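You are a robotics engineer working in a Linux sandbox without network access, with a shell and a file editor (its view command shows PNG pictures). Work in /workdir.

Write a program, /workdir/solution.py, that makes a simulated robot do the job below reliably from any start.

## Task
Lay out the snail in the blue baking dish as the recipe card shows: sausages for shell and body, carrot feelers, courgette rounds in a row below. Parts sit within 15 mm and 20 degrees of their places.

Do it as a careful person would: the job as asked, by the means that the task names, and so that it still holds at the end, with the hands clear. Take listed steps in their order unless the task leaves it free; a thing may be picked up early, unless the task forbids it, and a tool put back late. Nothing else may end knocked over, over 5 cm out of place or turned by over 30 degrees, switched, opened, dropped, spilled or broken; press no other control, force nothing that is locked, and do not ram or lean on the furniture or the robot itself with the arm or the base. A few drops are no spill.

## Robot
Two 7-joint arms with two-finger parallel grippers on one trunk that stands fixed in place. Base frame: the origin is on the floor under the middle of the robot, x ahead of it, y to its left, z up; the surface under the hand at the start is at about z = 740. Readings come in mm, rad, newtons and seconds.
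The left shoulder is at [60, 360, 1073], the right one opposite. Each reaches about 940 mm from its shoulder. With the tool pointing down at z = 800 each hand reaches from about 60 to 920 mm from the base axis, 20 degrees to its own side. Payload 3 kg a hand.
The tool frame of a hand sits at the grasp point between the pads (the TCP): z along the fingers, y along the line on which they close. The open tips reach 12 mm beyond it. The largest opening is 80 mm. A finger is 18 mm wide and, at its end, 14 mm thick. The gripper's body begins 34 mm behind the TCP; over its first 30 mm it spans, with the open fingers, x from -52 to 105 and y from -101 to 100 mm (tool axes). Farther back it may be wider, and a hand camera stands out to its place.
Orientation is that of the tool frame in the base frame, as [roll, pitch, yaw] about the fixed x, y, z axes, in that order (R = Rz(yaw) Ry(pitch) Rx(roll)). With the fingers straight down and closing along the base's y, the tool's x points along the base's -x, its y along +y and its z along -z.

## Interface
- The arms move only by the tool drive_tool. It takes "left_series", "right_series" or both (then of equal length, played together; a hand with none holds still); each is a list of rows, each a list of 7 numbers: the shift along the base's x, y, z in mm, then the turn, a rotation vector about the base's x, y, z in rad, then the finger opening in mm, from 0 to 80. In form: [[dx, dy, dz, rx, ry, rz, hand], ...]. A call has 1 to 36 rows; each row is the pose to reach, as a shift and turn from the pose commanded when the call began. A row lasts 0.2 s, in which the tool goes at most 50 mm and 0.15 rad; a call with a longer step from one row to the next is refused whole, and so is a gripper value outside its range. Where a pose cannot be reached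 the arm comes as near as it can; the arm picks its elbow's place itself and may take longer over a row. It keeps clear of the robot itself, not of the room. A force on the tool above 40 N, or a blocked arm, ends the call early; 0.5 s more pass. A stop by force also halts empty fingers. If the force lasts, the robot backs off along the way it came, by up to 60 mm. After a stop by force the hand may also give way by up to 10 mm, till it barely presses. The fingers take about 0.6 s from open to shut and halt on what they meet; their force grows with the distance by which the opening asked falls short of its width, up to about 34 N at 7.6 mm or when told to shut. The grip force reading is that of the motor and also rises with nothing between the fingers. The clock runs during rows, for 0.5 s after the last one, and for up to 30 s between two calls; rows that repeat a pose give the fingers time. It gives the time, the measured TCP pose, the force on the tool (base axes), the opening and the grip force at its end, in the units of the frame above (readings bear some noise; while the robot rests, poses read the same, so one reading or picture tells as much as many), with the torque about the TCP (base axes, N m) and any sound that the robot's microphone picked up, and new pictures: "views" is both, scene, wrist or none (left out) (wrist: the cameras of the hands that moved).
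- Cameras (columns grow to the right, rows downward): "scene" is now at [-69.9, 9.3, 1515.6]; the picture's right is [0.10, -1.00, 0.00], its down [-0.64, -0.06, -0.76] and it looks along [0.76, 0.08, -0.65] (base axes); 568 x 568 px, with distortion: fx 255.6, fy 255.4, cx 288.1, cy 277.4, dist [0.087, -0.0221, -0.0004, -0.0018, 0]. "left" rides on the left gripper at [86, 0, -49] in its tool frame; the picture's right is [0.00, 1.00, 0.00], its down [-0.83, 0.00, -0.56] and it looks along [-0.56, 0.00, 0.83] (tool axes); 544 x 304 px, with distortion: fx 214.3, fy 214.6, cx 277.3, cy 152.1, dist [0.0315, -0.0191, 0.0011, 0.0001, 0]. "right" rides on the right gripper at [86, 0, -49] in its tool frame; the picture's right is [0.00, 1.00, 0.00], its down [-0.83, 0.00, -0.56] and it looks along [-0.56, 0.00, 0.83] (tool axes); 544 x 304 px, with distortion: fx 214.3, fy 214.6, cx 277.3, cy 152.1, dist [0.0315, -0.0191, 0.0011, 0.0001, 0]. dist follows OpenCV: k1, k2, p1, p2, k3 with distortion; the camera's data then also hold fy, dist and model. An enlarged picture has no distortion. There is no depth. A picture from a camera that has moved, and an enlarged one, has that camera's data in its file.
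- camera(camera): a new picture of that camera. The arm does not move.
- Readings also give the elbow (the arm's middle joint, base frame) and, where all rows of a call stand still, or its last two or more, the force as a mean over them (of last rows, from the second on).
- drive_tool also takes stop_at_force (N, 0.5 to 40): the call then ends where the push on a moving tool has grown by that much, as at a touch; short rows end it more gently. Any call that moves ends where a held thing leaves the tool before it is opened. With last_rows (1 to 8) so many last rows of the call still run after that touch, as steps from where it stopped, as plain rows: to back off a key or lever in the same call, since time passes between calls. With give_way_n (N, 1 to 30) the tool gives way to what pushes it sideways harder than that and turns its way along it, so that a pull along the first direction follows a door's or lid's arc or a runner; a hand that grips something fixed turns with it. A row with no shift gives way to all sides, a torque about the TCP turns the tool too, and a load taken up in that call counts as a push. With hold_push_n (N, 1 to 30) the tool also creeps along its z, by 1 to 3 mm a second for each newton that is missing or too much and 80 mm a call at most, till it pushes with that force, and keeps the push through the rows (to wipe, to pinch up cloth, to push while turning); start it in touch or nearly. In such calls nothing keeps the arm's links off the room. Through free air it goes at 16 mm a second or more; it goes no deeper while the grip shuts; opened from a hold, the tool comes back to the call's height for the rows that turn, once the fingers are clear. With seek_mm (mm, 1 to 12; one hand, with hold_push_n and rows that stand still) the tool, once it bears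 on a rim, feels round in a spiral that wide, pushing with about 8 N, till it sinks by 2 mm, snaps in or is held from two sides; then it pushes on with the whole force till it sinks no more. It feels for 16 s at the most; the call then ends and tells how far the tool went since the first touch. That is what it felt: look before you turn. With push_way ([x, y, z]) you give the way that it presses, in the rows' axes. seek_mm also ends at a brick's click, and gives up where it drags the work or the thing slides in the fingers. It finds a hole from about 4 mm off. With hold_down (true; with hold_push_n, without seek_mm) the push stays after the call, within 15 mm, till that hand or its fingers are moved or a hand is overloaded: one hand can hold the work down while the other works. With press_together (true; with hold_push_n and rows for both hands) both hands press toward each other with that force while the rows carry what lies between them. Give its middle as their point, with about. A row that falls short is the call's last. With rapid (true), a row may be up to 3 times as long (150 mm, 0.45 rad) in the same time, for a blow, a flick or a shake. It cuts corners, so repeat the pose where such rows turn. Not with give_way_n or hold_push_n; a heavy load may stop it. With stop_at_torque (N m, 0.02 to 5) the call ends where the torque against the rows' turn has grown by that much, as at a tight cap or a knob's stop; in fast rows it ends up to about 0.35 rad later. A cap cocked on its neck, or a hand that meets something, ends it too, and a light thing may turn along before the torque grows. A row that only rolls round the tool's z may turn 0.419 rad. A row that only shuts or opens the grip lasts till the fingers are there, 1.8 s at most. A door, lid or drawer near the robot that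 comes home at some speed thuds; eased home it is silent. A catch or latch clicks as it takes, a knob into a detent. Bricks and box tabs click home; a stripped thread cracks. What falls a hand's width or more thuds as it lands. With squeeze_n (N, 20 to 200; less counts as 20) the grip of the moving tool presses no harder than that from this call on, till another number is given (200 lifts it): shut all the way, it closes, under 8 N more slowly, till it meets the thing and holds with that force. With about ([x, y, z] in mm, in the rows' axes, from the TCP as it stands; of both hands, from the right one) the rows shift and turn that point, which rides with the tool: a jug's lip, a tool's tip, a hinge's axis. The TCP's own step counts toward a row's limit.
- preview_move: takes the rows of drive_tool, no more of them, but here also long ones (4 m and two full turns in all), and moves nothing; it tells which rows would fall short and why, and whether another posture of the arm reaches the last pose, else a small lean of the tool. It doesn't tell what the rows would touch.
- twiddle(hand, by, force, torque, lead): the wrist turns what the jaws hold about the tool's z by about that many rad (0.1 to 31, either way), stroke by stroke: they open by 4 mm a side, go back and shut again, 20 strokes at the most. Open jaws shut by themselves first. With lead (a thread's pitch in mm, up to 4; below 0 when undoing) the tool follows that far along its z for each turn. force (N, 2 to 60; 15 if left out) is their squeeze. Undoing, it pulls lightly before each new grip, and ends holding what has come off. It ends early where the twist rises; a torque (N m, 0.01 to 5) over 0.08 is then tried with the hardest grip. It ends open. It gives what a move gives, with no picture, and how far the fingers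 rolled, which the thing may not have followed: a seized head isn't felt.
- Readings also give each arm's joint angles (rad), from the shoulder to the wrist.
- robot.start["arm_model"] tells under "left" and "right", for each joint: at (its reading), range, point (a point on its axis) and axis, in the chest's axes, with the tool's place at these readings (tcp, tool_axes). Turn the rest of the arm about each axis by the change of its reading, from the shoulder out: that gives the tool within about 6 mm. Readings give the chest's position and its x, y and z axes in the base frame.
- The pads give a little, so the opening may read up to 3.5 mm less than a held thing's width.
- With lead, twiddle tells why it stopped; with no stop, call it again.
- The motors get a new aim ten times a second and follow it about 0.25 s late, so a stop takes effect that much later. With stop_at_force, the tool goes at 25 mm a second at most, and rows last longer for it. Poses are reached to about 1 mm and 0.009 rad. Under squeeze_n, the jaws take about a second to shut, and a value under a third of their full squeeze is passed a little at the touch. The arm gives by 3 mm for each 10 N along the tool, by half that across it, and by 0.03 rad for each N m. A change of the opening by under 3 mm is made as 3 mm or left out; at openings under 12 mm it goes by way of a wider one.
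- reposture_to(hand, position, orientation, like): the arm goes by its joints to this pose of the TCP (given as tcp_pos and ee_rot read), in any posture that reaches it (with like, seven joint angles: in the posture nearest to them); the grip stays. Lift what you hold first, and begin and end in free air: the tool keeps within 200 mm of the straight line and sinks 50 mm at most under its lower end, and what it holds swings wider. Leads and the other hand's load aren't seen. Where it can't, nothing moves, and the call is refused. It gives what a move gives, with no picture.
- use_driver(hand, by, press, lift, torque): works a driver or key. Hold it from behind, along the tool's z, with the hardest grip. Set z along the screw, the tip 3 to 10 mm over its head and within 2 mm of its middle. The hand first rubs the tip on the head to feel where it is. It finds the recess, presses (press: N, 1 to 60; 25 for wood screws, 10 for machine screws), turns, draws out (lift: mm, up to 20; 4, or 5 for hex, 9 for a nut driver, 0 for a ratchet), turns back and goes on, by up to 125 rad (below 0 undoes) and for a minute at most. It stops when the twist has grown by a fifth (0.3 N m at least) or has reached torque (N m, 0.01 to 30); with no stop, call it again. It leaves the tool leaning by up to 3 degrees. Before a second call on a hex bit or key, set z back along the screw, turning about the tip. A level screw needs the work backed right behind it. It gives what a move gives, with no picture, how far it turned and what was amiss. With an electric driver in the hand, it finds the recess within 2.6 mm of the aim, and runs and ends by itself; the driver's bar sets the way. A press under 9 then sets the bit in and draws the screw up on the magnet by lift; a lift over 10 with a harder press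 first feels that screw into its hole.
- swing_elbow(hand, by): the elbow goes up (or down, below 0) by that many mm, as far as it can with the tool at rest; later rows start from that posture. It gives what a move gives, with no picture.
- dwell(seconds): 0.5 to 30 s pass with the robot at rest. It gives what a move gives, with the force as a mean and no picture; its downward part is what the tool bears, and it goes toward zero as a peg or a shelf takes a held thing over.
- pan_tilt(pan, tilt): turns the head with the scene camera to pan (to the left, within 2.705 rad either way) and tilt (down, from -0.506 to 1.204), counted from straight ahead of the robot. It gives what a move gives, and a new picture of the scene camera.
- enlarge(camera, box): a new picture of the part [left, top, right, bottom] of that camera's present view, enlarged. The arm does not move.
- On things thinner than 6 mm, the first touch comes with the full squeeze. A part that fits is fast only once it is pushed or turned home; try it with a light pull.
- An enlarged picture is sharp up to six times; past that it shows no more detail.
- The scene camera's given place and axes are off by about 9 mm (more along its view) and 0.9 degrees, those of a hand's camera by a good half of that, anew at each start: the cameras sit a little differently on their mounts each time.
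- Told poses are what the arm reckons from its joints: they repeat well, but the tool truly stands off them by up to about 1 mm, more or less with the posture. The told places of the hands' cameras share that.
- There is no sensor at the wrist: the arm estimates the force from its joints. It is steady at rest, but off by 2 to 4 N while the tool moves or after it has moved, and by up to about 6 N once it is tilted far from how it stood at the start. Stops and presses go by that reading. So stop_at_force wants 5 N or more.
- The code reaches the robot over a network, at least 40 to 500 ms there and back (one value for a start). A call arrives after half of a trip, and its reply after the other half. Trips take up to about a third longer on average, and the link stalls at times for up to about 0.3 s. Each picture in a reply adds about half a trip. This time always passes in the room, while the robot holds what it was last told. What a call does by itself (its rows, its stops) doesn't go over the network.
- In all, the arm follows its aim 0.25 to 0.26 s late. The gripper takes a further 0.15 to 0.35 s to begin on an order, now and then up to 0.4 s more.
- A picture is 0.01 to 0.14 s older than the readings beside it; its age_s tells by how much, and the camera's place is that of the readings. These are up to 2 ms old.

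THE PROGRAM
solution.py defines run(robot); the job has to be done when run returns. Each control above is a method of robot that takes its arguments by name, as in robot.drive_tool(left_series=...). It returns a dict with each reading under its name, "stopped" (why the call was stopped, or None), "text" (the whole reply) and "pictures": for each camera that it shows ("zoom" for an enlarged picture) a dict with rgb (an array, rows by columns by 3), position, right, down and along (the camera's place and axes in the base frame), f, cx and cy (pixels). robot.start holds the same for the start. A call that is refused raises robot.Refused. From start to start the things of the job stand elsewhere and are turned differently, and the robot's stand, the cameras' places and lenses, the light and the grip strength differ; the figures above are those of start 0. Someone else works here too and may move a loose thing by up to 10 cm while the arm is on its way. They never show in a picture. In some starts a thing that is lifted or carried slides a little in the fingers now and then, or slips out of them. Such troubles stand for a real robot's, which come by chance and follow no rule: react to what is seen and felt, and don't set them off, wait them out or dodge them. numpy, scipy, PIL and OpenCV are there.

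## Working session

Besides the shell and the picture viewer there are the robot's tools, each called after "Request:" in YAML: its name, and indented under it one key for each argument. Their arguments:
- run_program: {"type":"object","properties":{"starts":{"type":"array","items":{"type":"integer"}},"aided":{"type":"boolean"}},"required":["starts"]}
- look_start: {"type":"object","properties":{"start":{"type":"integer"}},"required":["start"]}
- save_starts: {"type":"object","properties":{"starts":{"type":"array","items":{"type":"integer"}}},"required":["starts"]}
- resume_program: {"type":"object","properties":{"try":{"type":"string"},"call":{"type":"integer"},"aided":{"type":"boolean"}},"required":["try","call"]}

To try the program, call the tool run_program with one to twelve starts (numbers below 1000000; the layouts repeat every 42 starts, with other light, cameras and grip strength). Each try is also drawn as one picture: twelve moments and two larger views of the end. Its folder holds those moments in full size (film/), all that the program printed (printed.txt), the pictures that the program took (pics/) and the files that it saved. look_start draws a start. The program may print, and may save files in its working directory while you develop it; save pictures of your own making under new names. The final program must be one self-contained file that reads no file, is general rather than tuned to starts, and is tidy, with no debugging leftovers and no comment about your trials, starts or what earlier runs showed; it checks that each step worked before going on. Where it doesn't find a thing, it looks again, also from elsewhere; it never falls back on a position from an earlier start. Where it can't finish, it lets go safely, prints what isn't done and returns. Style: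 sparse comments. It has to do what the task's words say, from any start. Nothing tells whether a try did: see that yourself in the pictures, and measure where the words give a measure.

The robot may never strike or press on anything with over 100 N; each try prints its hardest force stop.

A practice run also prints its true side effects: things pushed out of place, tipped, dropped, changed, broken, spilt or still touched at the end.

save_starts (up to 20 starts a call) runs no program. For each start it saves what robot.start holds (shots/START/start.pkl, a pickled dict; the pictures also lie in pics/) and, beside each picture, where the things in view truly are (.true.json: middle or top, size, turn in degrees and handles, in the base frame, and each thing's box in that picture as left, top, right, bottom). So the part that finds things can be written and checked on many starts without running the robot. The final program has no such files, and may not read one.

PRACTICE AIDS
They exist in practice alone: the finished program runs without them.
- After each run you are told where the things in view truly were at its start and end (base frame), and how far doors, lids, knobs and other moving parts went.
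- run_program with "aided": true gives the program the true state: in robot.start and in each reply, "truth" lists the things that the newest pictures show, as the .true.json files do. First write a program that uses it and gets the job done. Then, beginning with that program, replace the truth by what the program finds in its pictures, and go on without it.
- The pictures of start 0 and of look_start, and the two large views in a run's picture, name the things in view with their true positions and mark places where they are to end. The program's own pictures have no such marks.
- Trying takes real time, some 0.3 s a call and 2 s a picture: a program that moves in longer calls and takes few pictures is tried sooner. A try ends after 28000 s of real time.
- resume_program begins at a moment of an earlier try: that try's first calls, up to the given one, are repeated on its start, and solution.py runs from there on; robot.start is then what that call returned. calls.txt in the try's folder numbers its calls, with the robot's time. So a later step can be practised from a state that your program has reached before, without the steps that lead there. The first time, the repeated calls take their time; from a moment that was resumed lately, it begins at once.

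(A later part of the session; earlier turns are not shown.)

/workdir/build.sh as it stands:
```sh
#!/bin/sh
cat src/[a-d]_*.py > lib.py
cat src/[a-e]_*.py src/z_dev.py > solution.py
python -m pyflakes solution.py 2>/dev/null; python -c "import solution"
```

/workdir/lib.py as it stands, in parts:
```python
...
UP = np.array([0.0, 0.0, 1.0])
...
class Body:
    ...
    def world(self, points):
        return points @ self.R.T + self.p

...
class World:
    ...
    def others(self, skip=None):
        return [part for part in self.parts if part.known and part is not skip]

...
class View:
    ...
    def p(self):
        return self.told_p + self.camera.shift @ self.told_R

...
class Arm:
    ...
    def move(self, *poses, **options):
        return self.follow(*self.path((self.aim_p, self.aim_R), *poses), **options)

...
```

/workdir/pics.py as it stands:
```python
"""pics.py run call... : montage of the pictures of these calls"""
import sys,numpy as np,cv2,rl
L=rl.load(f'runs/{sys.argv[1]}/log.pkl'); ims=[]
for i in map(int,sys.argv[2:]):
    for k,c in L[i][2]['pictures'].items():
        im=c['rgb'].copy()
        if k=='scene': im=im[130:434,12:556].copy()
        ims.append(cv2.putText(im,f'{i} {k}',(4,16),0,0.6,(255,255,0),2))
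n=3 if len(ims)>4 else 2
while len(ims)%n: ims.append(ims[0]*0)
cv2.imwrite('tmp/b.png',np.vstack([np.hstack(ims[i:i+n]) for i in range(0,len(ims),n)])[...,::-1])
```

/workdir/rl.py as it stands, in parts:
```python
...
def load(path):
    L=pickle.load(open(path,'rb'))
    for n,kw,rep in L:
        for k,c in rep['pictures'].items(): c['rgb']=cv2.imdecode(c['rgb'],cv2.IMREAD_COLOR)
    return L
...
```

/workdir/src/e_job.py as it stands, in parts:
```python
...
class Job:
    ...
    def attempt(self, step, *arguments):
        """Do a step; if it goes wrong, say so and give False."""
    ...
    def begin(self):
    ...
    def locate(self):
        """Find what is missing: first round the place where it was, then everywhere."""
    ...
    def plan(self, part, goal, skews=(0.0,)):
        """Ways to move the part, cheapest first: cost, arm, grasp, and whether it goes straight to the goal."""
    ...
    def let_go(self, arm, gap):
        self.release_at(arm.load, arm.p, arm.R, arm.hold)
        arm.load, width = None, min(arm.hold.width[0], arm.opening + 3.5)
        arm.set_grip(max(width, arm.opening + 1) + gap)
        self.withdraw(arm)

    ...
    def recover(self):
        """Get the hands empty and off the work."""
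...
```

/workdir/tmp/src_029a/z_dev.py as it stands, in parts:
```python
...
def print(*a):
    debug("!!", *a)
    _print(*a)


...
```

```bash
cd /workdir; for s in 0 1 4 8; do echo == $s; cat runs/031_start$s/debug.txt | cut -c1-190; done
```

```text
== 0
[19]   turn over long [553.9 397.4 761. ] cost 1.4 left [ 24.3 -11.1   5.9]
[25]    held 0.10 [-1.5 -0.2  7.3] [  1.4 -18.3  -0.4] 17.3
[25]    takeover cost 1.3 width 19.2 [578.  -27.6 879.4] [-23.6  11.1  13.8]
[29]    opening 0.0 for 19.2
[32] !! Trouble: the fingers didn't shut on the long.
[36]    held 0.09 [ 1.5  0.1 -8.7] [-0.2 21.1  0.1] 17.3
[41]   turn over long [568.3 447.8 761. ] cost 1.1 left [ 24.3 -11.1   5.9]
[45]    held 0.08 [-1.6 -0.2  7.5] [  0.3 -18.2  -0.5] 17.3
[45]    takeover cost 1.3 width 19.2 [578.2 -29.4 879.6] [-23.6  11.1  13.8]
[48]    opening 0.0 for 19.2
[51] !! Trouble: the fingers didn't shut on the long.
[55]    held 0.14 [ 1.5  0.1 -8.2] [-0.4 20.1  0. ] 17.2
[60]   turn over long [568.8 447.6 761. ] cost 1.1 left [ 24.3 -11.1   5.9]
[64]    held 0.11 [-1.4 -0.1  7.2] [  0.1 -17.4  -0.2] 17.2
[64]    takeover cost 1.3 width 19.2 [578.  -28.1 878.8] [-23.6  11.1  13.8]
[68]    opening 0.0 for 19.2
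[71] !! Trouble: the fingers didn't shut on the long.
[75]    held 0.14 [ 1.4  0.1 -8.9] [-0.8 21.9  0.1] 17.2
[80]    now [568.9 448.7 761. ] 23.725432041358815 True
[80]   turn over short [467.2 316.3 753. ] cost 11.3 left [-21.    6.    0.2]
[80]   left takes short [467.2 316.3 753. ] tilt 45 cost 2.5 direct False lean 0
[87]    track short [550.6 328.6 761. ] known True 4.7 0.01
[90]   turn over short [554.  332.3 761. ] cost 4.0 left [-24.7  10.4   5.9]
[94]    takeover cost 3.3 width 19.5 [626.6 -13.3 970.9] [ 24.7 -10.4   7.9]
[105]    now [741.4  79.1 767. ] -138.484847412116 True
[105]   turn over tight [489.4 475.2 752.5] cost 5.8 left [ 3.9  0.  11.2]
[105]    untangle right
[108]    untangle left
[111]    track tight [489.4 475.2 752.5] known False 0.0 0.00
[111] !! Trouble: something seems to have moved.
[114]   turn over tight [489.1 474.5 753.4] cost 5.9 left [3.8 0.  9.9]
[117]    opening 34.3 for 49.7
[118] !! Trouble: the left hand didn't get there: stopped in row 3 (left hand): the held thing left the tool; the commanded pose is now the measured one.
[122]   turn over tight [483.7 477.9 752. ] cost 4.9 left [-3.7 -0.  10.1]
[126]    takeover cost 3.8 width 23.3 [599.9 -18.3 926. ] [-0.  -1.9  7.9]
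[128] !! Trouble: the right hand didn't get there: stopped in row 24 (right hand): the arm was blocked (hand on something outside); the commanded pose is now the measured one.
[137]    now [612.2 390.5 761. ] -87.05102794938185 True
[137]   turn over horseshoe [739.3 325.3 761. ] cost 6.2 left [-22.1 -27.2   3.2]
[142]    held 0.32 [-4.   3.9  4.1] [ 0.   9.6 -9.2] 16.2
[142]    takeover cost 3.6 width 20.1 [544.6 -15.6 960.7] [-21.6 -27.2   2.5]
[145]    opening 16.0 for 20.1
[150]    set-down stop [-0.7  0.4  8.4] 
[152]    track horseshoe [694.6 -34.4 767. ] known True 6.0 0.11
[152]    now [689.6 -31.1 767. ] 6.360586996791444 True
[152]    untangle right
[158]    untangle left
[163]    inspection: horseshoe [689.4 -31.2 767. ] pale 0.10
[164] real 940 s, cpu 32 s
== 1
[19]    survey: long [735.4 556.1 757.9] pale 0.14
[19]   turn over long [590.7 503.3 761. ] cost 1.4 left [ 24.3 -11.1   5.9]
[26]    takeover cost 1.1 width 19.2 [581.5 -13.3 876.9] [-23.6  11.1   2. ]
[32]    relay costs [1.  1.1 1.  1.1 1.1 1.2]
[33]    held 0.72 [ 0.9 -0.1  0.5] [-3.6 -0.  -0.2] 16.7
[36]    now [679.  58. 767.] -98.11058712297799 True
[36]   turn over short [714.4 432.5 761. ] cost 5.6 left [20.8 -8.4  5.9]
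[36]    untangle right
[38]    untangle left
[45]    takeover cost 5.2 width 19.5 [577.4 -14.4 880.5] [-24.7  10.4   7.9]
[49] !! Trouble: the right hand didn't get to the short.
[58]   turn over short [598.  499.1 761. ] cost 5.2 left [20.8 -8.4  5.9]
[62]    held 0.69 [-2.2 -0.1  2.1] [ -3.9 -11.9  -0. ] 17.1
[62]    takeover cost 6.3 width 19.5 [577.7 -20.8 885. ] [-24.5  10.4  10.9]
[66]    opening 0.0 for 19.5
[69] !! Trouble: the fingers didn't shut on the short.
[73]    held 0.50 [-0.  -0.1 -3. ] [2.3 6.8 0. ] 17.1
[74]    set-down stop [0. 0. 3.] 
[76]    track short [599.  499.1 761. ] known True 3.5 0.01
[78]   turn over short [595.5 499.5 761. ] cost 5.2 left [20.8 -8.4  5.9]
[82]    held 0.71 [-2.1 -0.   0.6] [-1.5 -9.6 -0. ] 17.1
[82]    takeover cost 6.8 width 19.5 [577.2 -18.2 884.1] [-24.5  10.4  10.9]
[88]    relay costs [1.  1.1 1.1 1.1 1.1 1.2]
[89]    held 0.57 [1.8 0.8 0.9] [-8.4 -0.  -0. ] 16.0
[90]    set-down stop [ 0.4 -0.2  2.8] 
[92]    now [678.9 157.9 767. ] -153.9890687725113 True
[92]   turn over tight [531.8 265.8 752. ] cost 2.6 right [ 3.9 -0.   9.7]
[93]    untangle left
[95]    untangle right
[98] !! Trouble: something seems to have moved.
[98]   turn over tight [531.1 265.7 752. ] cost 2.6 right [ 3.9 -0.   9.7]
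[102]    held 0.70 [ 0.  -0.4  0.1] [ 0.  -0.4 -6.4] 46.7
[102]    takeover cost 2.5 width 23.3 [601.   18.  923.6] [-0.  -1.9  7.9]
[105]    opening 25.5 for 23.3
[110]    held 0.64 [ 0.8 -0.   0.4] [ 0.  10.6 -0. ] 21.7
[110]    aim cost 9.4 shift [-2.  8. -0.]
[112]    set-down stop [0.8 0.4 1.9] 
[114]    now [656.8 188.1 767. ] -176.11718220848422 True
[114]   turn over horseshoe [875.7 539.8 761. ] cost 6.5 left [-22.1  27.2   8.6]
[116]    untangle right
[118]    untangle left
[124]    takeover cost 5.4 width 20.1 [663.2 -16.2 949.2] [-22.1  27.2  10.6]
[131]    relay costs [1.2 1.2 1.3 1.5 1.5 1.8]
[133]    held 0.31 [-0.6 -0.6  0.5] [ 1.1 -0.1  1.4] 15.6
[136]    track horseshoe [759.8  79.2 767. ] known False 0.0 0.00
[136]    track tight [656.8 188.1 767. ] known True 2.5 0.02
[137]    untangle left
[142]    now [766.7  75.5 767. ] -80.42330298358264 True
[147]    untangle right
[153] real 817 s, cpu 36 s
== 4
[19]   turn over long [800.7 501.  761. ] cost 1.4 left [-24.3 -11.1   5.9]
[26]    takeover cost 1.1 width 19.2 [578.6 -13.2 975.9] [23.6 11.1 13.8]
[33]    relay costs [1.2 1.2 1.2 1.3 1.7 1.4]
[37]    now [702.3 129.9 767. ] -22.759592377581253 True
[37]   turn over short [776.4 596.1 761. ] cost 5.6 left [20.8 -8.4  5.9]
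[37]    untangle right
[40]    untangle left
[47]    held 0.33 [-0.   0.1  0.9] [-6.3 -0.   0. ] 17.6
[47]    takeover cost 5.0 width 19.5 [579.3 -16.1 881.6] [-24.7  10.4   7.9]
[53]    relay costs [0.8 0.8 0.8 0.9 1.1 0.9]
[57]    track short [661.4  48.  767. ] known True 3.1 0.04
[57]    now [662.9  45.3 767. ] -153.00549313133368 True
[57]   turn over tight [568.  500.7 761. ] cost 1.7 left [4.3 0.  5.9]
[57]    untangle right
[59]    untangle left
[65]    held 0.52 [ 0.7 -0.   1.4] [ 0. -0. -0.] 47.7
[65]    takeover cost 1.5 width 23.3 [601.6 -14.8 917.8] [-0.   1.9  7.9]
[68]    opening 23.8 for 23.3
[71]    relay costs [1.1 1.1 1.1 1.2 1.2 1.2]
[73]    set-down stop [0.5 0.7 1.7] 
[75]    now [ 580.9 -151.3  761. ] 119.30594371100844 True
[75]   turn over horseshoe [790.5 424.7 761. ] cost 6.5 left [-22.1 -27.2   3.2]
[75]    untangle right
[77]    untangle left
[84]    held 0.69 [-3.1  2.8  0.1] [-0.  -0.  -6.9] 16.4
[84]    takeover cost 4.5 width 20.1 [541.7 -10.8 959.2] [-22.1 -27.2   5.2]
[91]    held 0.65 [-1.9  3.1  2.3] [-0.  -0.  -7.4] 16.2
[91]    aim cost 10.7 shift [ 8. -4. -0.]
[94]    track horseshoe [754.1  60.3 767. ] known True 2.9 0.00
[94]    now [751.6  61.8 767. ] 0.05617004730716377 True
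[94]    untangle right
[100]    untangle left
[106] real 606 s, cpu 31 s
== 8
[19]   turn over long [614.1 615.3 753.4] cost 3.2 left [-30.1 -12.1   2.1]
[26]    takeover cost 1.3 width 19.3 [579.7  -7.2 973.1] [17.9  9.   3.4]
[33]    relay costs [1.2 1.2 1.2 1.3 1.2 1.3]
[37]    now [652.  128.2 767. ] -77.47684215586901 True
[37]   turn over short [446.1 326.9 749. ] cost 4.1 right [-24.7  10.4   5.9]
[38]    untangle left
[40]    untangle right
[46]    takeover cost 3.3 width 19.5 [573.8  13.8 971.1] [ 24.7 -10.4   7.9]
[57]    now [741.4 177.3 767. ] -136.76580735341713 True
[57]   turn over tight [534.4 449.3 761. ] cost 1.5 left [-4.3 -0.   5.9]
[59]    untangle right
[61]    untangle left
[67]    takeover cost 1.5 width 23.3 [601.7 -13.3 931.1] [-0.  -1.9  7.9]
[70]    opening 24.1 for 23.3
[78]    now [610.6 228.8 767. ] -178.20596612244518 True
[78]   turn over horseshoe [736.7 476.8 761. ] cost 9.1 left [-20.1 -23.    5.9]
[78]   left takes horseshoe [736.7 476.8 761. ] tilt 0 cost 2.9 direct False lean 0
[80]    untangle left
[89]   turn over horseshoe [731.8 488.  761. ] cost 8.9 left [ 17.1 -19.3   5.9]
[90]    untangle right
[97]    takeover cost 9.5 width 20.1 [565.6 -13.4 889. ] [-16.6  19.3   3.8]
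[100]    opening 20.5 for 20.1
[108]    now [697.3  65.4 767. ] -1.4092678329090447 True
[108]    untangle right
[115]    untangle left
[121] real 657 s, cpu 29 s
```

```bash
cd /workdir; cat > rf.py <<'EOF'
import sys,pickle,numpy as np
np.set_printoptions(suppress=True,precision=1,linewidth=220)
L=pickle.load(open(f'runs/{sys.argv[1]}/log.pkl','rb'))
for i in range(int(sys.argv[2]),int(sys.argv[3])):
    n,kw,r=L[i]
    h='left' if 'left_series' in kw else 'right' if 'right_series' in kw else n
    print(i,h,len(kw.get(h+'_series',[])),*[f"| {a[0]} {np.array(r[a+'_tcp_pos'])} F{np.array(r[a+'_ft_force'])} o{r[a+'_opening']} g{r[a+'_gripper_force']}" for a in('left','right') if a+'_tcp_pos' in r],(r.get('stopped') or '')[:90], r.get('sound',''))
EOF
python rf.py 031_start1 119 138; echo; python rf.py 031_start1 45 50;  echo; python rf.py 031_start0 126 131; python - <<'EOF'
import pickle
L=pickle.load(open('/workdir/runs/031_start1/log.pkl','rb'))
print(L[127][2]['text'])
EOF
```

```text
119 left 1 | l [ 590.   560.  1009.9] F[-0.2  0.   1.6] o27.7 g0.1 | r [ 590.3 -559.6 1009.7] F[-0.7 -1.4  0.5] o60.0 g0.0  
120 reposture_to 0 | l [ 590.   560.1 1009.8] F[0.2 0.3 0.9] o27.7 g0.0 | r [ 590.3 -559.6 1009.6] F[-2.5 -1.5 -0.3] o60.0 g0.0  
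121 left 12 | l [838.4 526.7 816.4] F[-0.8  0.   0.6] o33.4 g0.1 | r [ 589.7 -560.1 1010.1] F[-1.5  0.1 -0.7] o60.0 g0.1  
122 left 4 | l [843.7 523.8 766.8] F[ 0.4 -0.8  1.2] o33.4 g0.1 | r [ 589.7 -560.  1010.1] F[-0.1 -0.5  0.3] o60.0 g0.1  
123 left 1 | l [843.8 523.8 767. ] F[ 0.9 -0.4  1.6] o17.1 g16.7 | r [ 589.7 -560.  1010.1] F[-0.1 -0.5  0.4] o60.0 g0.0  
124 left 28 | l [600.3   0.3 925.7] F[ 2.3 -1.7 -3.4] o16.0 g17.5 | r [ 589.8 -560.1 1010. ] F[-1.6  0.7  0.2] o60.0 g0.1  
125 right 32 | l [600.1   0.3 925.6] F[ 1.5 -2.3 -3.3] o16.0 g17.2 | r [ 655.3 -170.4  948.5] F[-2.9  1.8  1.1] o31.9 g0.1  
126 right 8 | l [600.1   0.5 925.5] F[ 2.5 -1.9 -3.9] o16.0 g17.0 | r [669.2 -84.6 935. ] F[-4.2  0.5  0.6] o31.9 g0.0  
127 right 4 | l [600.1   0.3 925.5] F[ 3.  -2.2 -3.6] o16.0 g16.8 | r [663.2 -16.4 949.4] F[-3.1  0.1  0. ] o31.9 g0.1  
128 right 1 | l [601.4   1.3 926.7] F[ 6.1 -1.5  1.4] o16.0 g17.6 | r [661.8 -15.8 946.7] F[-5.9  0.7  0.2] o16.3 g16.5  
129 left 1 | l [599.7   0.4 924.8] F[ 2.2 -1.9 -2.6] o27.7 g0.0 | r [662.9 -16.4 949. ] F[-1.4 -0.2  0.9] o16.0 g19.2  
130 left 4 | l [600.4  31.9 965. ] F[ 1.8 -2.  -3.5] o27.7 g0.1 | r [663.1 -16.3 948.7] F[-2.5 -0.2  1.5] o15.6 g18.6  
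131 left 30 | l [ 590.3  560.3 1009.9] F[ 0.1 -1.   0.5] o27.7 g0.1 | r [663.  -16.2 948.8] F[-2.4  0.1  1.7] o15.6 g19.2  
132 right 34 | l [ 590.1  559.9 1010.1] F[ 0.2 -0.7  0.3] o27.7 g0.0 | r [751.5  44.2 825.9] F[-2.1 -0.8  0.1] o15.6 g18.1  
133 right 1 | l [ 590.2  559.9 1010. ] F[ 0.2 -0.5  0.3] o27.7 g0.0 | r [752.7  43.8 825.2] F[-1.5 -0.6 -0.4] o15.6 g18.6  
134 right 4 | l [ 590.   559.9 1010.1] F[ 0.2 -0.7  0.2] o27.7 g0.0 | r [752.5  44.2 776.9] F[-3.3 -1.5  2.9] o15.6 g18.5  
135 right 1 | l [ 590.1  560.  1010.1] F[ 0.2 -0.7  0.2] o27.7 g0.1 | r [752.1  43.7 774.7] F[-1.2  0.1  0.1] o33.4 g0.0  
136 right 4 | l [ 590.1  560.  1010. ] F[ 0.5 -0.4  0.5] o27.7 g0.1 | r [748.4  42.3 845.7] F[-0.9 -0.2 -2.2] o33.4 g0.1  
137 right 20 | l [ 590.2  559.5 1010. ] F[-0.7 -0.3  0. ] o27.7 g0.1 | r [ 590.3 -560.2 1010.1] F[-2.3  1.  -1.3] o33.4 g0.1  

45 left 9 | l [599.5  -0.2 924.1] F[ 2.  -1.8 -2.7] o17.1 g17.6 | r [ 590.4 -560.3 1010. ] F[-0.5 -1.5 -0.3] o33.1 g0.1  
46 right 24 | l [600.   -0.2 925.1] F[ 1.6 -2.8 -3.1] o17.1 g17.5 | r [578.2 -83.8 880.8] F[-4.6 -1.2 -0.6] o33.1 g0.0  
47 right 4 | l [600.   -0.1 925.1] F[ 1.7 -1.9 -3.2] o17.1 g17.1 | r [576.7 -21.9 881.2] F[-3.3  1.   1.7] o33.1 g0.0 stopped in row 3 (right hand): the force on the tool changed by as much as was asked; the  
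48 right 4 | l [600.   -0.1 925.1] F[ 1.6 -1.9 -4.4] o17.1 g17.1 | r [577.5 -56.7 920.9] F[-2.4  0.9  0.6] o33.1 g0.0  
49 right 21 | l [600.   -0.2 925.1] F[ 1.3 -1.2 -3. ] o17.1 g17.0 | r [ 591.  -561.9 1009.8] F[-2.7 -2.3 -1.2] o33.1 g0.1  

126 left 29 | l [599.8  -0.4 924.7] F[ 4.8 -0.6 -1.9] o46.6 g18.4 | r [ 589.8 -559.9 1010. ] F[ 0.7 -1.3  0.4] o23.8 g0.1  
127 right 24 | l [599.9  -0.1 924.6] F[ 5.3 -1.9 -2.4] o46.6 g19.1 | r [599.  -75.9 942.8] F[-0.2 -1.7  3.4] o35.8 g0.0 stopped in row 24 (right hand): the arm was blocked (hand on something outside); the comma 
128 right 23 | l [599.8  -0.2 924.6] F[ 5.9 -1.  -2.3] o46.6 g19.1 | r [ 589.8 -559.7 1010.8] F[-1.2 -0.9  0.2] o35.8 g0.1  
129 left 1 | l [599.9  -0.1 924.6] F[ 5.9 -1.1 -2.3] o46.6 g18.4 | r [ 589.9 -559.8 1010.7] F[-1.2 -1.   0. ] o35.8 g0.0  
130 left 30 | l [ 590.   560.2 1009.5] F[-1.3  0.5  0.3] o46.6 g18.6 | r [ 590.  -559.7 1010.8] F[-2.5 -2.9 -0.5] o35.8 g0.0  
time_s: 421.6
left_tcp_pos: [600.1, 0.3, 925.5]
left_ee_rot: [0.531, 1.571, -1.039]
left_ft_force: [3.0, -2.2, -3.6]
left_torque: [-0.42, -0.05, -0.16]
left_opening: 16.0
left_gripper_force: 16.8
left_joint angles: [-0.803, 1.47, 1.325, 2.061, 0.641, 0.41, -2.278]
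left_elbow: [336.9, 532.0, 1085.2]
right_tcp_pos: [663.2, -16.4, 949.4]
right_ee_rot: [-1.272, 0.763, 0.303]
right_ft_force: [-3.1, 0.1, 0.0]
right_torque: [0.27, -0.27, -0.36]
right_opening: 31.9
right_gripper_force: 0.1
right_joint angles: [-0.353, 0.983, 0.721, 1.681, 1.356, 1.271, -3.281]
right_elbow: [358.0, -412.0, 1197.1]
right joints allow a turn about the tool's z of: [5.236, -0.349]
chest position: [-0.1, 0.1, 1073.1]
chest axes: [[1.0, 0.0, 0.0], [0.0, 1.0, 0.0], [0.0, 0.0, 1.0]]
head pan, tilt: [0.105, 0.756]
```

```bash
cd /workdir; sed -n 124,133p runs/031_start1/calls.txt | cut -c1-200; cat > solution.py <<'EOF'
def run(robot):
    print(robot.start["left_opening"], robot.start["right_opening"])
EOF
```

```text
124 408.2 s drive_tool
125 415.5 s drive_tool
126 417.9 s drive_tool
127 421.6 s drive_tool
128 423.3 s drive_tool
129 425.3 s drive_tool
130 426.9 s drive_tool
131 433.8 s drive_tool
132 444.7 s drive_tool
133 445.6 s drive_tool
```

Request:
resume_program:
  try: "031_start1"
  call: 127

```text
start 1: the program ran to its end; ended at 422 s after 0 calls; force stops 0; side effects: snail curl1 is still touched; picture: runs/032_start1/film.png
truly, at the start (base frame, mm): tight curled sausage middle [532.0, 265.0, 752.0], turned 86.0 degrees; horseshoe sausage middle [877.0, 540.0, 761.0], turned -136.0 degrees; short curved sausage middle [545.0, 379.0, 760.0], turned 24.0 degrees; short curved sausage middle [715.0, 433.0, 761.0], turned 86.0 degrees; long curved sausage middle [736.0, 556.0, 759.0], turned 101.0 degrees; long curved sausage middle [591.0, 503.0, 761.0], turned 69.0 degrees; straight sausage middle [514.0, -194.0, 749.0], turned -72.0 degrees; straight sausage middle [790.0, -272.0, 761.0], turned 0.0 degrees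; carrot stick middle [901.0, -190.0, 755.0], turned 31.0 degrees; carrot stick middle [703.0, -322.0, 746.0], turned -170.0 degrees; courgette round middle [784.0, -107.0, 759.0], turned -13.0 degrees; courgette round middle [879.0, -268.0, 759.0], turned 147.0 degrees; courgette round middle [720.0, -125.0, 759.0], turned 10.0 degrees; courgette round middle [772.0, -205.0, 759.0], turned 0.0 degrees; courgette round middle [516.0, -89.0, 747.0], turned -38.0 degrees; courgette round middle [657.0, -216.0, 759.0], turned 160.0 degrees
truly, at the end (base frame, mm): tight curled sausage middle [658.0, 189.0, 767.0], turned 2.0 degrees; horseshoe sausage middle [625.0, -9.0, 951.0], turned 176.0 degrees; short curved sausage middle [545.0, 379.0, 760.0], turned 24.0 degrees; short curved sausage middle [680.0, 157.0, 767.0], turned 25.0 degrees; long curved sausage middle [736.0, 556.0, 759.0], turned 101.0 degrees; long curved sausage middle [682.0, 57.0, 767.0], turned 81.0 degrees; straight sausage middle [514.0, -194.0, 749.0], turned -72.0 degrees; straight sausage middle [790.0, -272.0, 761.0], turned 0.0 degrees; carrot stick middle [901.0, -190.0, 755.0], turned 31.0 degrees; carrot stick middle [703.0, -322.0, 746.0], turned -170.0 degrees; courgette round middle [784.0, -107.0, 759.0], turned -13.0 degrees; courgette round middle [879.0, -268.0, 759.0], turned 147.0 degrees; courgette round middle [720.0, -125.0, 759.0], turned 10.0 degrees; courgette round middle [772.0, -205.0, 759.0], turned 0.0 degrees; courgette round middle [516.0, -89.0, 747.0], turned -38.0 degrees; courgette round middle [657.0, -216.0, 759.0], turned 160.0 degrees
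16.0 31.9
```

```bash
cd /workdir; cat solution.py; ls tmp | grep src_
```

```text
def run(robot):
    print(robot.start["left_opening"], robot.start["right_opening"])
src_016
src_019
src_021
src_024
src_028
src_029a
```

Request:
resume_program:
  try: "031_start1"
  call: 128

```text
start 1: the program ran to its end; ended at 423 s after 0 calls; force stops 0; side effects: snail curl1 is still touched; picture: runs/033_start1/film.png
truly, at the start (base frame, mm): tight curled sausage middle [532.0, 265.0, 752.0], turned 86.0 degrees; horseshoe sausage middle [877.0, 540.0, 761.0], turned -136.0 degrees; short curved sausage middle [545.0, 379.0, 760.0], turned 24.0 degrees; short curved sausage middle [715.0, 433.0, 761.0], turned 86.0 degrees; long curved sausage middle [736.0, 556.0, 759.0], turned 101.0 degrees; long curved sausage middle [591.0, 503.0, 761.0], turned 69.0 degrees; straight sausage middle [514.0, -194.0, 749.0], turned -72.0 degrees; straight sausage middle [790.0, -272.0, 761.0], turned 0.0 degrees; carrot stick middle [901.0, -190.0, 755.0], turned 31.0 degrees; carrot stick middle [703.0, -322.0, 746.0], turned -170.0 degrees; courgette round middle [784.0, -107.0, 759.0], turned -13.0 degrees; courgette round middle [879.0, -268.0, 759.0], turned 147.0 degrees; courgette round middle [720.0, -125.0, 759.0], turned 10.0 degrees; courgette round middle [772.0, -205.0, 759.0], turned 0.0 degrees; courgette round middle [516.0, -89.0, 747.0], turned -38.0 degrees; courgette round middle [657.0, -216.0, 759.0], turned 160.0 degrees
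truly, at the end (base frame, mm): tight curled sausage middle [658.0, 189.0, 767.0], turned 2.0 degrees; horseshoe sausage middle [627.0, -8.0, 953.0], turned 176.0 degrees; short curved sausage middle [545.0, 379.0, 760.0], turned 24.0 degrees; short curved sausage middle [680.0, 157.0, 767.0], turned 25.0 degrees; long curved sausage middle [736.0, 556.0, 759.0], turned 101.0 degrees; long curved sausage middle [682.0, 57.0, 767.0], turned 81.0 degrees; straight sausage middle [514.0, -194.0, 749.0], turned -72.0 degrees; straight sausage middle [790.0, -272.0, 761.0], turned 0.0 degrees; carrot stick middle [703.0, -322.0, 746.0], turned -170.0 degrees; courgette round middle [772.0, -205.0, 759.0], turned 0.0 degrees; courgette round middle [516.0, -89.0, 747.0], turned -38.0 degrees; courgette round middle [657.0, -216.0, 759.0], turned 160.0 degrees; courgette round middle [616.0, -134.0, 759.0], turned -105.0 degrees; blue baking dish middle [720.0, 121.0, 772.0], turned -90.0 degrees; white prep board middle [720.0, 120.0, 746.0], turned -90.0 degrees; recipe card middle [1012.0, 93.0, 873.0], turned -89.0 degrees
16.0 16.3
```

Request:
resume_program:
  try: "031_start1"
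  call: 131

```text
start 1: the program ran to its end; ended at 434 s after 0 calls; force stops 0; side effects: snail curl1 broken; snail curl1 is still touched; picture: runs/034_start1/film.png
truly, at the start (base frame, mm): tight curled sausage middle [532.0, 265.0, 752.0], turned 86.0 degrees; horseshoe sausage middle [877.0, 540.0, 761.0], turned -136.0 degrees; short curved sausage middle [545.0, 379.0, 760.0], turned 24.0 degrees; short curved sausage middle [715.0, 433.0, 761.0], turned 86.0 degrees; long curved sausage middle [736.0, 556.0, 759.0], turned 101.0 degrees; long curved sausage middle [591.0, 503.0, 761.0], turned 69.0 degrees; straight sausage middle [514.0, -194.0, 749.0], turned -72.0 degrees; straight sausage middle [790.0, -272.0, 761.0], turned 0.0 degrees; carrot stick middle [901.0, -190.0, 755.0], turned 31.0 degrees; carrot stick middle [703.0, -322.0, 746.0], turned -170.0 degrees; courgette round middle [784.0, -107.0, 759.0], turned -13.0 degrees; courgette round middle [879.0, -268.0, 759.0], turned 147.0 degrees; courgette round middle [720.0, -125.0, 759.0], turned 10.0 degrees; courgette round middle [772.0, -205.0, 759.0], turned 0.0 degrees; courgette round middle [516.0, -89.0, 747.0], turned -38.0 degrees; courgette round middle [657.0, -216.0, 759.0], turned 160.0 degrees
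truly, at the end (base frame, mm): tight curled sausage middle [658.0, 189.0, 767.0], turned 2.0 degrees; horseshoe sausage middle [630.0, -7.0, 957.0], turned 174.0 degrees; short curved sausage middle [545.0, 379.0, 760.0], turned 24.0 degrees; short curved sausage middle [680.0, 157.0, 767.0], turned 25.0 degrees; long curved sausage middle [736.0, 556.0, 759.0], turned 101.0 degrees; long curved sausage middle [682.0, 57.0, 767.0], turned 81.0 degrees; straight sausage middle [514.0, -194.0, 749.0], turned -72.0 degrees; straight sausage middle [790.0, -272.0, 761.0], turned 0.0 degrees; carrot stick middle [703.0, -322.0, 746.0], turned -170.0 degrees; courgette round middle [772.0, -205.0, 759.0], turned 0.0 degrees; courgette round middle [516.0, -89.0, 747.0], turned -38.0 degrees; courgette round middle [657.0, -216.0, 759.0], turned 160.0 degrees; courgette round middle [616.0, -134.0, 759.0], turned -105.0 degrees; blue baking dish middle [720.0, 121.0, 772.0], turned -90.0 degrees; white prep board middle [720.0, 120.0, 746.0], turned -90.0 degrees; recipe card middle [1012.0, 93.0, 873.0], turned -89.0 degrees
27.7 15.6
```

Request:
resume_program:
  try: "031_start1"
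  call: 129

```text
start 1: the program ran to its end; ended at 425 s after 0 calls; force stops 0; side effects: snail curl1 broken; snail curl1 is still touched; picture: runs/035_start1/film.png
truly, at the start (base frame, mm): tight curled sausage middle [532.0, 265.0, 752.0], turned 86.0 degrees; horseshoe sausage middle [877.0, 540.0, 761.0], turned -136.0 degrees; short curved sausage middle [545.0, 379.0, 760.0], turned 24.0 degrees; short curved sausage middle [715.0, 433.0, 761.0], turned 86.0 degrees; long curved sausage middle [736.0, 556.0, 759.0], turned 101.0 degrees; long curved sausage middle [591.0, 503.0, 761.0], turned 69.0 degrees; straight sausage middle [514.0, -194.0, 749.0], turned -72.0 degrees; straight sausage middle [790.0, -272.0, 761.0], turned 0.0 degrees; carrot stick middle [901.0, -190.0, 755.0], turned 31.0 degrees; carrot stick middle [703.0, -322.0, 746.0], turned -170.0 degrees; courgette round middle [784.0, -107.0, 759.0], turned -13.0 degrees; courgette round middle [879.0, -268.0, 759.0], turned 147.0 degrees; courgette round middle [720.0, -125.0, 759.0], turned 10.0 degrees; courgette round middle [772.0, -205.0, 759.0], turned 0.0 degrees; courgette round middle [516.0, -89.0, 747.0], turned -38.0 degrees; courgette round middle [657.0, -216.0, 759.0], turned 160.0 degrees
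truly, at the end (base frame, mm): tight curled sausage middle [658.0, 189.0, 767.0], turned 2.0 degrees; horseshoe sausage middle [629.0, -8.0, 957.0], turned 174.0 degrees; short curved sausage middle [545.0, 379.0, 760.0], turned 24.0 degrees; short curved sausage middle [680.0, 157.0, 767.0], turned 25.0 degrees; long curved sausage middle [736.0, 556.0, 759.0], turned 101.0 degrees; long curved sausage middle [682.0, 57.0, 767.0], turned 81.0 degrees; straight sausage middle [514.0, -194.0, 749.0], turned -72.0 degrees; straight sausage middle [790.0, -272.0, 761.0], turned 0.0 degrees; carrot stick middle [703.0, -322.0, 746.0], turned -170.0 degrees; courgette round middle [772.0, -205.0, 759.0], turned 0.0 degrees; courgette round middle [516.0, -89.0, 747.0], turned -38.0 degrees; courgette round middle [657.0, -216.0, 759.0], turned 160.0 degrees; courgette round middle [616.0, -134.0, 759.0], turned -105.0 degrees; blue baking dish middle [720.0, 121.0, 772.0], turned -90.0 degrees; white prep board middle [720.0, 120.0, 746.0], turned -90.0 degrees; recipe card middle [1012.0, 93.0, 873.0], turned -89.0 degrees
27.7 16.0
```

```bash
cd /workdir; python pics.py 031_start1 124 130 133 136; grep -n -i -E "sound|crack|thud" runs/031_start1/calls.txt | head; python - <<'EOF'
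import pickle
L=pickle.load(open('/workdir/runs/031_start1/log.pkl','rb'))
for i,(n,k,r) in enumerate(L):
    t=r.get('text','')
    for line in t.split('\n'):
        if any(w in line.lower() for w in ('sound','heard','crack','thud','microphone')): print(i,line)
print(L[129][2]['text'][:900])
EOF
```

```text
time_s: 425.3
left_tcp_pos: [599.7, 0.4, 924.8]
left_ee_rot: [-0.571, 1.571, -2.145]
left_ft_force: [2.2, -1.9, -2.6]
left_torque: [-0.37, 0.02, 0.04]
left_opening: 27.7
left_gripper_force: 0.0
left_joint angles: [-0.803, 1.468, 1.323, 2.058, 0.635, 0.421, -2.276]
left_elbow: [337.0, 532.0, 1084.9]
right_tcp_pos: [662.9, -16.4, 949.0]
right_ee_rot: [-1.278, 0.757, 0.293]
right_ft_force: [-1.4, -0.2, 0.9]
right_torque: [0.14, -0.42, -0.35]
right_opening: 16.0
right_gripper_force: 19.2
right_joint angles: [-0.354, 0.981, 0.721, 1.686, 1.361, 1.264, -3.292]
right_elbow: [357.8, -411.9, 1197.1]
left joints allow a turn about the tool's z of: [1.745, -4.712]
chest position: [-0.1, 0.1, 1073.1]
chest axes: [[1.0, 0.0, 0.0], [0.0, 1.0, 0.0], [0.0, 0.0, 1.0]]
head pan, tilt: [0.105, 0.756]
```

View /workdir/tmp/b.png

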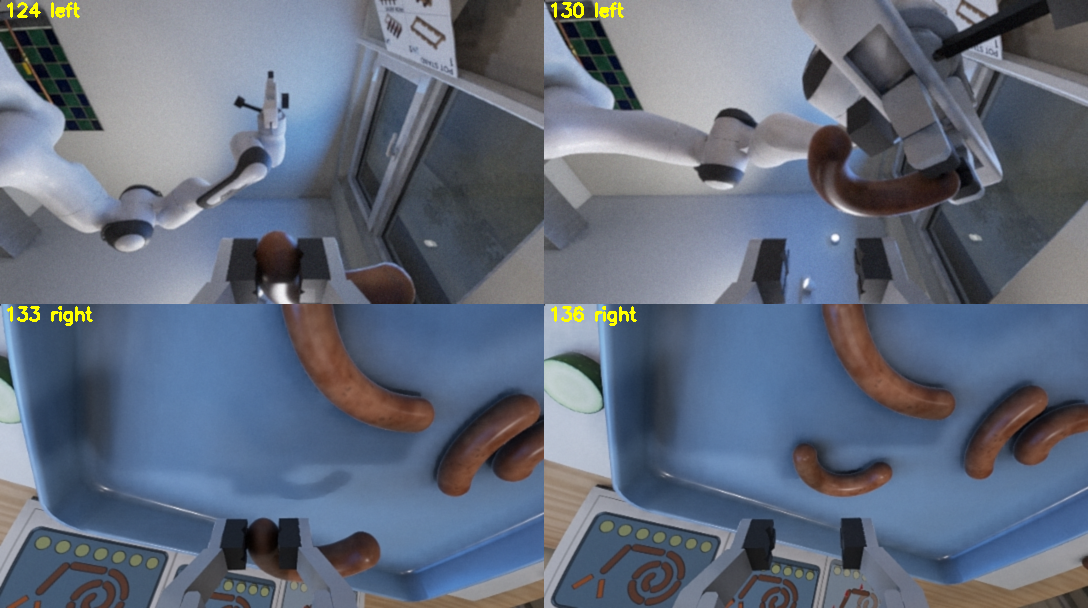

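```bash
cd /workdir; cat > exp3.py <<'EOF'


def _run(robot):
    job = Job(robot)
    job.begin()
    for kind, forces in (("tight", [25]), ("horseshoe", [28]), ("short", [31, 31]), ("long", [200, 200])):
        parts = [p for p in job.world.others() if p.kind == kind]
        parts.sort(key=lambda p: min([q[0] for q in job.plan(p, None)] + [99]))
        part = parts[0]
        _, arm, grasp, _ = job.plan(part, None)[0]
        if not job.attempt(job.pick, arm, part, grasp):
            job.recover(); job.locate(); continue
        arm.move((arm.p + 20 * UP, arm.R))
        arm.move(squeeze_n=forces[0])
        arm.move(squeeze_n=forces[0])
        robot.dwell(seconds=3)
        print(kind, part.p.round(), forces[0], arm.opening, arm.squeeze)
        arm.move(squeeze_n=20)
        arm.move((arm.p - 20 * UP, arm.R), stop_at_force=6)
        job.let_go(arm, 14)
    for arm in job.arms:
        job.attempt(job.park, arm)
EOF
./build.sh; cat exp3.py >> solution.py; python -c "import solution"
```

```text
(no output)
```

Request:
run_program:
  starts: [1,4]

```text
start 1: the program ran to its end; ended at 173 s after 57 calls; force stops 0; side effects: snail curl3 broken; snail curl5 broken; picture: runs/036_start1/film.png
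truly, at the start (base frame, mm): tight curled sausage middle [532.0, 265.0, 752.0], turned 86.0 degrees; horseshoe sausage middle [877.0, 540.0, 761.0], turned -136.0 degrees; short curved sausage middle [545.0, 379.0, 760.0], turned 24.0 degrees; short curved sausage middle [715.0, 433.0, 761.0], turned 86.0 degrees; long curved sausage middle [736.0, 556.0, 759.0], turned 101.0 degrees; long curved sausage middle [591.0, 503.0, 761.0], turned 69.0 degrees; straight sausage middle [514.0, -194.0, 749.0], turned -72.0 degrees; straight sausage middle [790.0, -272.0, 761.0], turned 0.0 degrees; carrot stick middle [901.0, -190.0, 755.0], turned 31.0 degrees; carrot stick middle [703.0, -322.0, 746.0], turned -170.0 degrees; courgette round middle [784.0, -107.0, 759.0], turned -13.0 degrees; courgette round middle [879.0, -268.0, 759.0], turned 147.0 degrees; courgette round middle [720.0, -125.0, 759.0], turned 10.0 degrees; courgette round middle [772.0, -205.0, 759.0], turned 0.0 degrees; courgette round middle [516.0, -89.0, 747.0], turned -38.0 degrees; courgette round middle [657.0, -216.0, 759.0], turned 160.0 degrees
truly, at the end (base frame, mm): tight curled sausage middle [532.0, 265.0, 752.0], turned 86.0 degrees; horseshoe sausage middle [879.0, 543.0, 759.0], turned -137.0 degrees; short curved sausage middle [545.0, 379.0, 760.0], turned 24.0 degrees; short curved sausage middle [716.0, 432.0, 761.0], turned 85.0 degrees; long curved sausage middle [736.0, 556.0, 759.0], turned 101.0 degrees; long curved sausage middle [591.0, 503.0, 761.0], turned 69.0 degrees; straight sausage middle [514.0, -194.0, 749.0], turned -72.0 degrees; straight sausage middle [790.0, -272.0, 761.0], turned 0.0 degrees; carrot stick middle [901.0, -190.0, 755.0], turned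 31.0 degrees; carrot stick middle [703.0, -322.0, 746.0], turned -170.0 degrees; courgette round middle [784.0, -107.0, 759.0], turned -13.0 degrees; courgette round middle [879.0, -268.0, 759.0], turned 147.0 degrees; courgette round middle [720.0, -125.0, 759.0], turned 10.0 degrees; courgette round middle [772.0, -205.0, 759.0], turned 0.0 degrees; courgette round middle [516.0, -89.0, 747.0], turned -38.0 degrees; courgette round middle [657.0, -216.0, 759.0], turned 160.0 degrees
Trouble: something seems to have moved.
horseshoe [876. 540. 761.] 28 16.7 23.9
short [715. 432. 761.] 31 13.7 30.3
long [591. 503. 761.] 200 14.1 28.9

start 4: the program ran to its end; ended at 181 s after 66 calls; force stops 0; side effects: snail curl5 broken; picture: runs/036_start4/film.png
truly, at the start (base frame, mm): tight curled sausage middle [567.0, 501.0, 761.0], turned 75.0 degrees; horseshoe sausage middle [790.0, 425.0, 761.0], turned 0.0 degrees; short curved sausage middle [665.0, 435.0, 761.0], turned -32.0 degrees; short curved sausage middle [775.0, 597.0, 761.0], turned 84.0 degrees; long curved sausage middle [800.0, 502.0, 761.0], turned 0.0 degrees; long curved sausage middle [668.0, 583.0, 761.0], turned -178.0 degrees; straight sausage middle [504.0, -128.0, 749.0], turned -109.0 degrees; straight sausage middle [807.0, -254.0, 761.0], turned -149.0 degrees; carrot stick middle [911.0, -231.0, 746.0], turned 77.0 degrees; carrot stick middle [886.0, -122.0, 758.0], turned -109.0 degrees; courgette round middle [819.0, -80.0, 759.0], turned -20.0 degrees; courgette round middle [822.0, -171.0, 759.0], turned -148.0 degrees; courgette round middle [720.0, -75.0, 759.0], turned 10.0 degrees; courgette round middle [709.0, -256.0, 759.0], turned 94.0 degrees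; courgette round middle [655.0, -75.0, 759.0], turned 110.0 degrees; courgette round middle [664.0, -134.0, 759.0], turned -18.0 degrees
truly, at the end (base frame, mm): tight curled sausage middle [568.0, 501.0, 761.0], turned 72.0 degrees; horseshoe sausage middle [790.0, 425.0, 761.0], turned 1.0 degrees; short curved sausage middle [665.0, 435.0, 761.0], turned -32.0 degrees; short curved sausage middle [777.0, 596.0, 761.0], turned 83.0 degrees; long curved sausage middle [800.0, 502.0, 761.0], turned 0.0 degrees; long curved sausage middle [668.0, 581.0, 761.0], turned -178.0 degrees; straight sausage middle [504.0, -128.0, 749.0], turned -109.0 degrees; straight sausage middle [807.0, -254.0, 761.0], turned -149.0 degrees; carrot stick middle [911.0, -231.0, 746.0], turned 77.0 degrees; carrot stick middle [886.0, -122.0, 758.0], turned -109.0 degrees; courgette round middle [819.0, -80.0, 759.0], turned -20.0 degrees; courgette round middle [822.0, -171.0, 759.0], turned -148.0 degrees; courgette round middle [720.0, -75.0, 759.0], turned 10.0 degrees; courgette round middle [709.0, -256.0, 759.0], turned 94.0 degrees; courgette round middle [655.0, -75.0, 759.0], turned 110.0 degrees; courgette round middle [664.0, -134.0, 759.0], turned -18.0 degrees
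tight [568. 500. 761.] 25 21.7 18.2
horseshoe [791. 424. 761.] 28 18.4 26.1
short [777. 596. 761.] 31 17.4 27.2
long [669. 582. 761.] 200 15.1 33.1
```

```bash
cd /workdir; cat > solution.py <<'EOF'
def show(r):
    print(r["time_s"], *[f'{a} {r[a+"_tcp_pos"]} F{r[a+"_ft_force"]} T{r[a+"_torque"]} o{r[a+"_opening"]} g{r[a+"_gripper_force"]}' for a in ("left", "right")])
def run(robot):
    show(robot.start)
    show(robot.dwell(seconds=5))
EOF
```

```text
(no output)
```

Request:
resume_program:
  try: "031_start1"
  call: 128

```text
start 1: the program ran to its end; ended at 429 s after 1 calls; force stops 0; side effects: snail curl1 is still touched; picture: runs/037_start1/film.png
truly, at the start (base frame, mm): tight curled sausage middle [532.0, 265.0, 752.0], turned 86.0 degrees; horseshoe sausage middle [877.0, 540.0, 761.0], turned -136.0 degrees; short curved sausage middle [545.0, 379.0, 760.0], turned 24.0 degrees; short curved sausage middle [715.0, 433.0, 761.0], turned 86.0 degrees; long curved sausage middle [736.0, 556.0, 759.0], turned 101.0 degrees; long curved sausage middle [591.0, 503.0, 761.0], turned 69.0 degrees; straight sausage middle [514.0, -194.0, 749.0], turned -72.0 degrees; straight sausage middle [790.0, -272.0, 761.0], turned 0.0 degrees; carrot stick middle [901.0, -190.0, 755.0], turned 31.0 degrees; carrot stick middle [703.0, -322.0, 746.0], turned -170.0 degrees; courgette round middle [784.0, -107.0, 759.0], turned -13.0 degrees; courgette round middle [879.0, -268.0, 759.0], turned 147.0 degrees; courgette round middle [720.0, -125.0, 759.0], turned 10.0 degrees; courgette round middle [772.0, -205.0, 759.0], turned 0.0 degrees; courgette round middle [516.0, -89.0, 747.0], turned -38.0 degrees; courgette round middle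 [657.0, -216.0, 759.0], turned 160.0 degrees
truly, at the end (base frame, mm): tight curled sausage middle [658.0, 189.0, 767.0], turned 2.0 degrees; horseshoe sausage middle [627.0, -8.0, 953.0], turned 176.0 degrees; short curved sausage middle [545.0, 379.0, 760.0], turned 24.0 degrees; short curved sausage middle [680.0, 157.0, 767.0], turned 25.0 degrees; long curved sausage middle [736.0, 556.0, 759.0], turned 101.0 degrees; long curved sausage middle [682.0, 57.0, 767.0], turned 81.0 degrees; straight sausage middle [514.0, -194.0, 749.0], turned -72.0 degrees; straight sausage middle [790.0, -272.0, 761.0], turned 0.0 degrees; carrot stick middle [703.0, -322.0, 746.0], turned -170.0 degrees; courgette round middle [772.0, -205.0, 759.0], turned 0.0 degrees; courgette round middle [516.0, -89.0, 747.0], turned -38.0 degrees; courgette round middle [657.0, -216.0, 759.0], turned 160.0 degrees; courgette round middle [616.0, -134.0, 759.0], turned -105.0 degrees; blue baking dish middle [720.0, 121.0, 772.0], turned -90.0 degrees; white prep board middle [720.0, 120.0, 746.0], turned -90.0 degrees; recipe card middle [1012.0, 93.0, 873.0], turned -89.0 degrees
423.3 left [601.4, 1.2, 926.8] F[6.1, -1.5, 1.4] T[-0.43, -0.06, -0.15] o16.0 g17.5 right [661.6, -15.9, 946.9] F[-5.9, 0.7, 0.2] T[-0.09, -0.64, -0.32] o16.3 g16.9
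429.0 left [601.6, 1.1, 927.4] F[6.6, -1.6, 2.1] T[-0.54, -0.11, -0.08] o16.0 g16.9 right [661.1, -16.1, 946.4] F[-6.0, 0.3, 1.3] T[0.0, -0.59, -0.35] o16.0 g17.2
```

```bash
cd /workdir; cat > solution.py <<'EOF'
def show(r):
    print(r["time_s"], *[f'{a} {r[a+"_tcp_pos"]} F{r[a+"_ft_force"]} T{r[a+"_torque"]} o{r[a+"_opening"]} g{r[a+"_gripper_force"]}' for a in ("left", "right")], r.get("stopped"))
def run(robot):
    show(robot.start)
    show(robot.drive_tool(right_series=[[0, 0, 0, 0, 0, 0, 0]] * 8, give_way_n=1))
    show(robot.drive_tool(left_series=[[0, 0, 0, 0, 0, 0, 22]] * 2))
    show(robot.drive_tool(left_series=[[0, 0, 0, 0, 0, 0, 27.7]] * 2))
EOF
```

```text
(no output)
```

Request:
resume_program:
  try: "031_start1"
  call: 128

```text
start 1: the program ran to its end; ended at 430 s after 3 calls; force stops 0; side effects: snail curl1 broken; snail curl1 is still touched; picture: runs/038_start1/film.png
truly, at the start (base frame, mm): tight curled sausage middle [532.0, 265.0, 752.0], turned 86.0 degrees; horseshoe sausage middle [877.0, 540.0, 761.0], turned -136.0 degrees; short curved sausage middle [545.0, 379.0, 760.0], turned 24.0 degrees; short curved sausage middle [715.0, 433.0, 761.0], turned 86.0 degrees; long curved sausage middle [736.0, 556.0, 759.0], turned 101.0 degrees; long curved sausage middle [591.0, 503.0, 761.0], turned 69.0 degrees; straight sausage middle [514.0, -194.0, 749.0], turned -72.0 degrees; straight sausage middle [790.0, -272.0, 761.0], turned 0.0 degrees; carrot stick middle [901.0, -190.0, 755.0], turned 31.0 degrees; carrot stick middle [703.0, -322.0, 746.0], turned -170.0 degrees; courgette round middle [784.0, -107.0, 759.0], turned -13.0 degrees; courgette round middle [879.0, -268.0, 759.0],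 turned 147.0 degrees; courgette round middle [720.0, -125.0, 759.0], turned 10.0 degrees; courgette round middle [772.0, -205.0, 759.0], turned 0.0 degrees; courgette round middle [516.0, -89.0, 747.0], turned -38.0 degrees; courgette round middle [657.0, -216.0, 759.0], turned 160.0 degrees
truly, at the end (base frame, mm): tight curled sausage middle [658.0, 189.0, 767.0], turned 2.0 degrees; horseshoe sausage middle [628.0, -9.0, 958.0], turned 176.0 degrees; short curved sausage middle [545.0, 379.0, 760.0], turned 24.0 degrees; short curved sausage middle [680.0, 157.0, 767.0], turned 25.0 degrees; long curved sausage middle [736.0, 556.0, 759.0], turned 101.0 degrees; long curved sausage middle [682.0, 57.0, 767.0], turned 81.0 degrees; straight sausage middle [514.0, -194.0, 749.0], turned -72.0 degrees; straight sausage middle [790.0, -272.0, 761.0], turned 0.0 degrees; carrot stick middle [703.0, -322.0, 746.0], turned -170.0 degrees; courgette round middle [772.0, -205.0, 759.0], turned 0.0 degrees; courgette round middle [516.0, -89.0, 747.0], turned -38.0 degrees; courgette round middle [657.0, -216.0, 759.0], turned 160.0 degrees; courgette round middle [616.0, -134.0, 759.0], turned -105.0 degrees; blue baking dish middle [720.0, 121.0, 772.0], turned -90.0 degrees; white prep board middle [720.0, 120.0, 746.0], turned -90.0 degrees; recipe card middle [1012.0, 93.0, 873.0], turned -89.0 degrees
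423.3 left [601.4, 1.2, 926.8] F[6.1, -1.5, 1.4] T[-0.43, -0.06, -0.15] o16.0 g17.5 right [661.6, -15.9, 946.9] F[-5.9, 0.7, 0.2] T[-0.09, -0.64, -0.32] o16.3 g16.9 None
426.1 left [601.0, 0.5, 927.7] F[5.4, -2.5, 4.4] T[-0.52, -0.15, 0.03] o15.6 g17.2 right [659.2, -16.9, 945.7] F[-6.9, 0.4, -0.4] T[0.06, -0.44, -0.5] o15.2 g18.3 None
428.1 left [601.4, 0.2, 927.8] F[1.6, -2.0, -3.3] T[-0.5, 0.01, 0.01] o22.4 g0.0 right [659.8, -16.8, 948.5] F[-3.7, -0.8, 1.2] T[0.27, -0.18, -0.4] o14.8 g18.9 None
429.5 left [601.4, 0.3, 927.8] F[1.6, -1.9, -3.1] T[-0.49, 0.0, 0.0] o27.4 g0.1 right [659.8, -16.8, 948.4] F[-3.8, -0.7, 1.1] T[0.27, -0.18, -0.4] o14.4 g18.2 None
```

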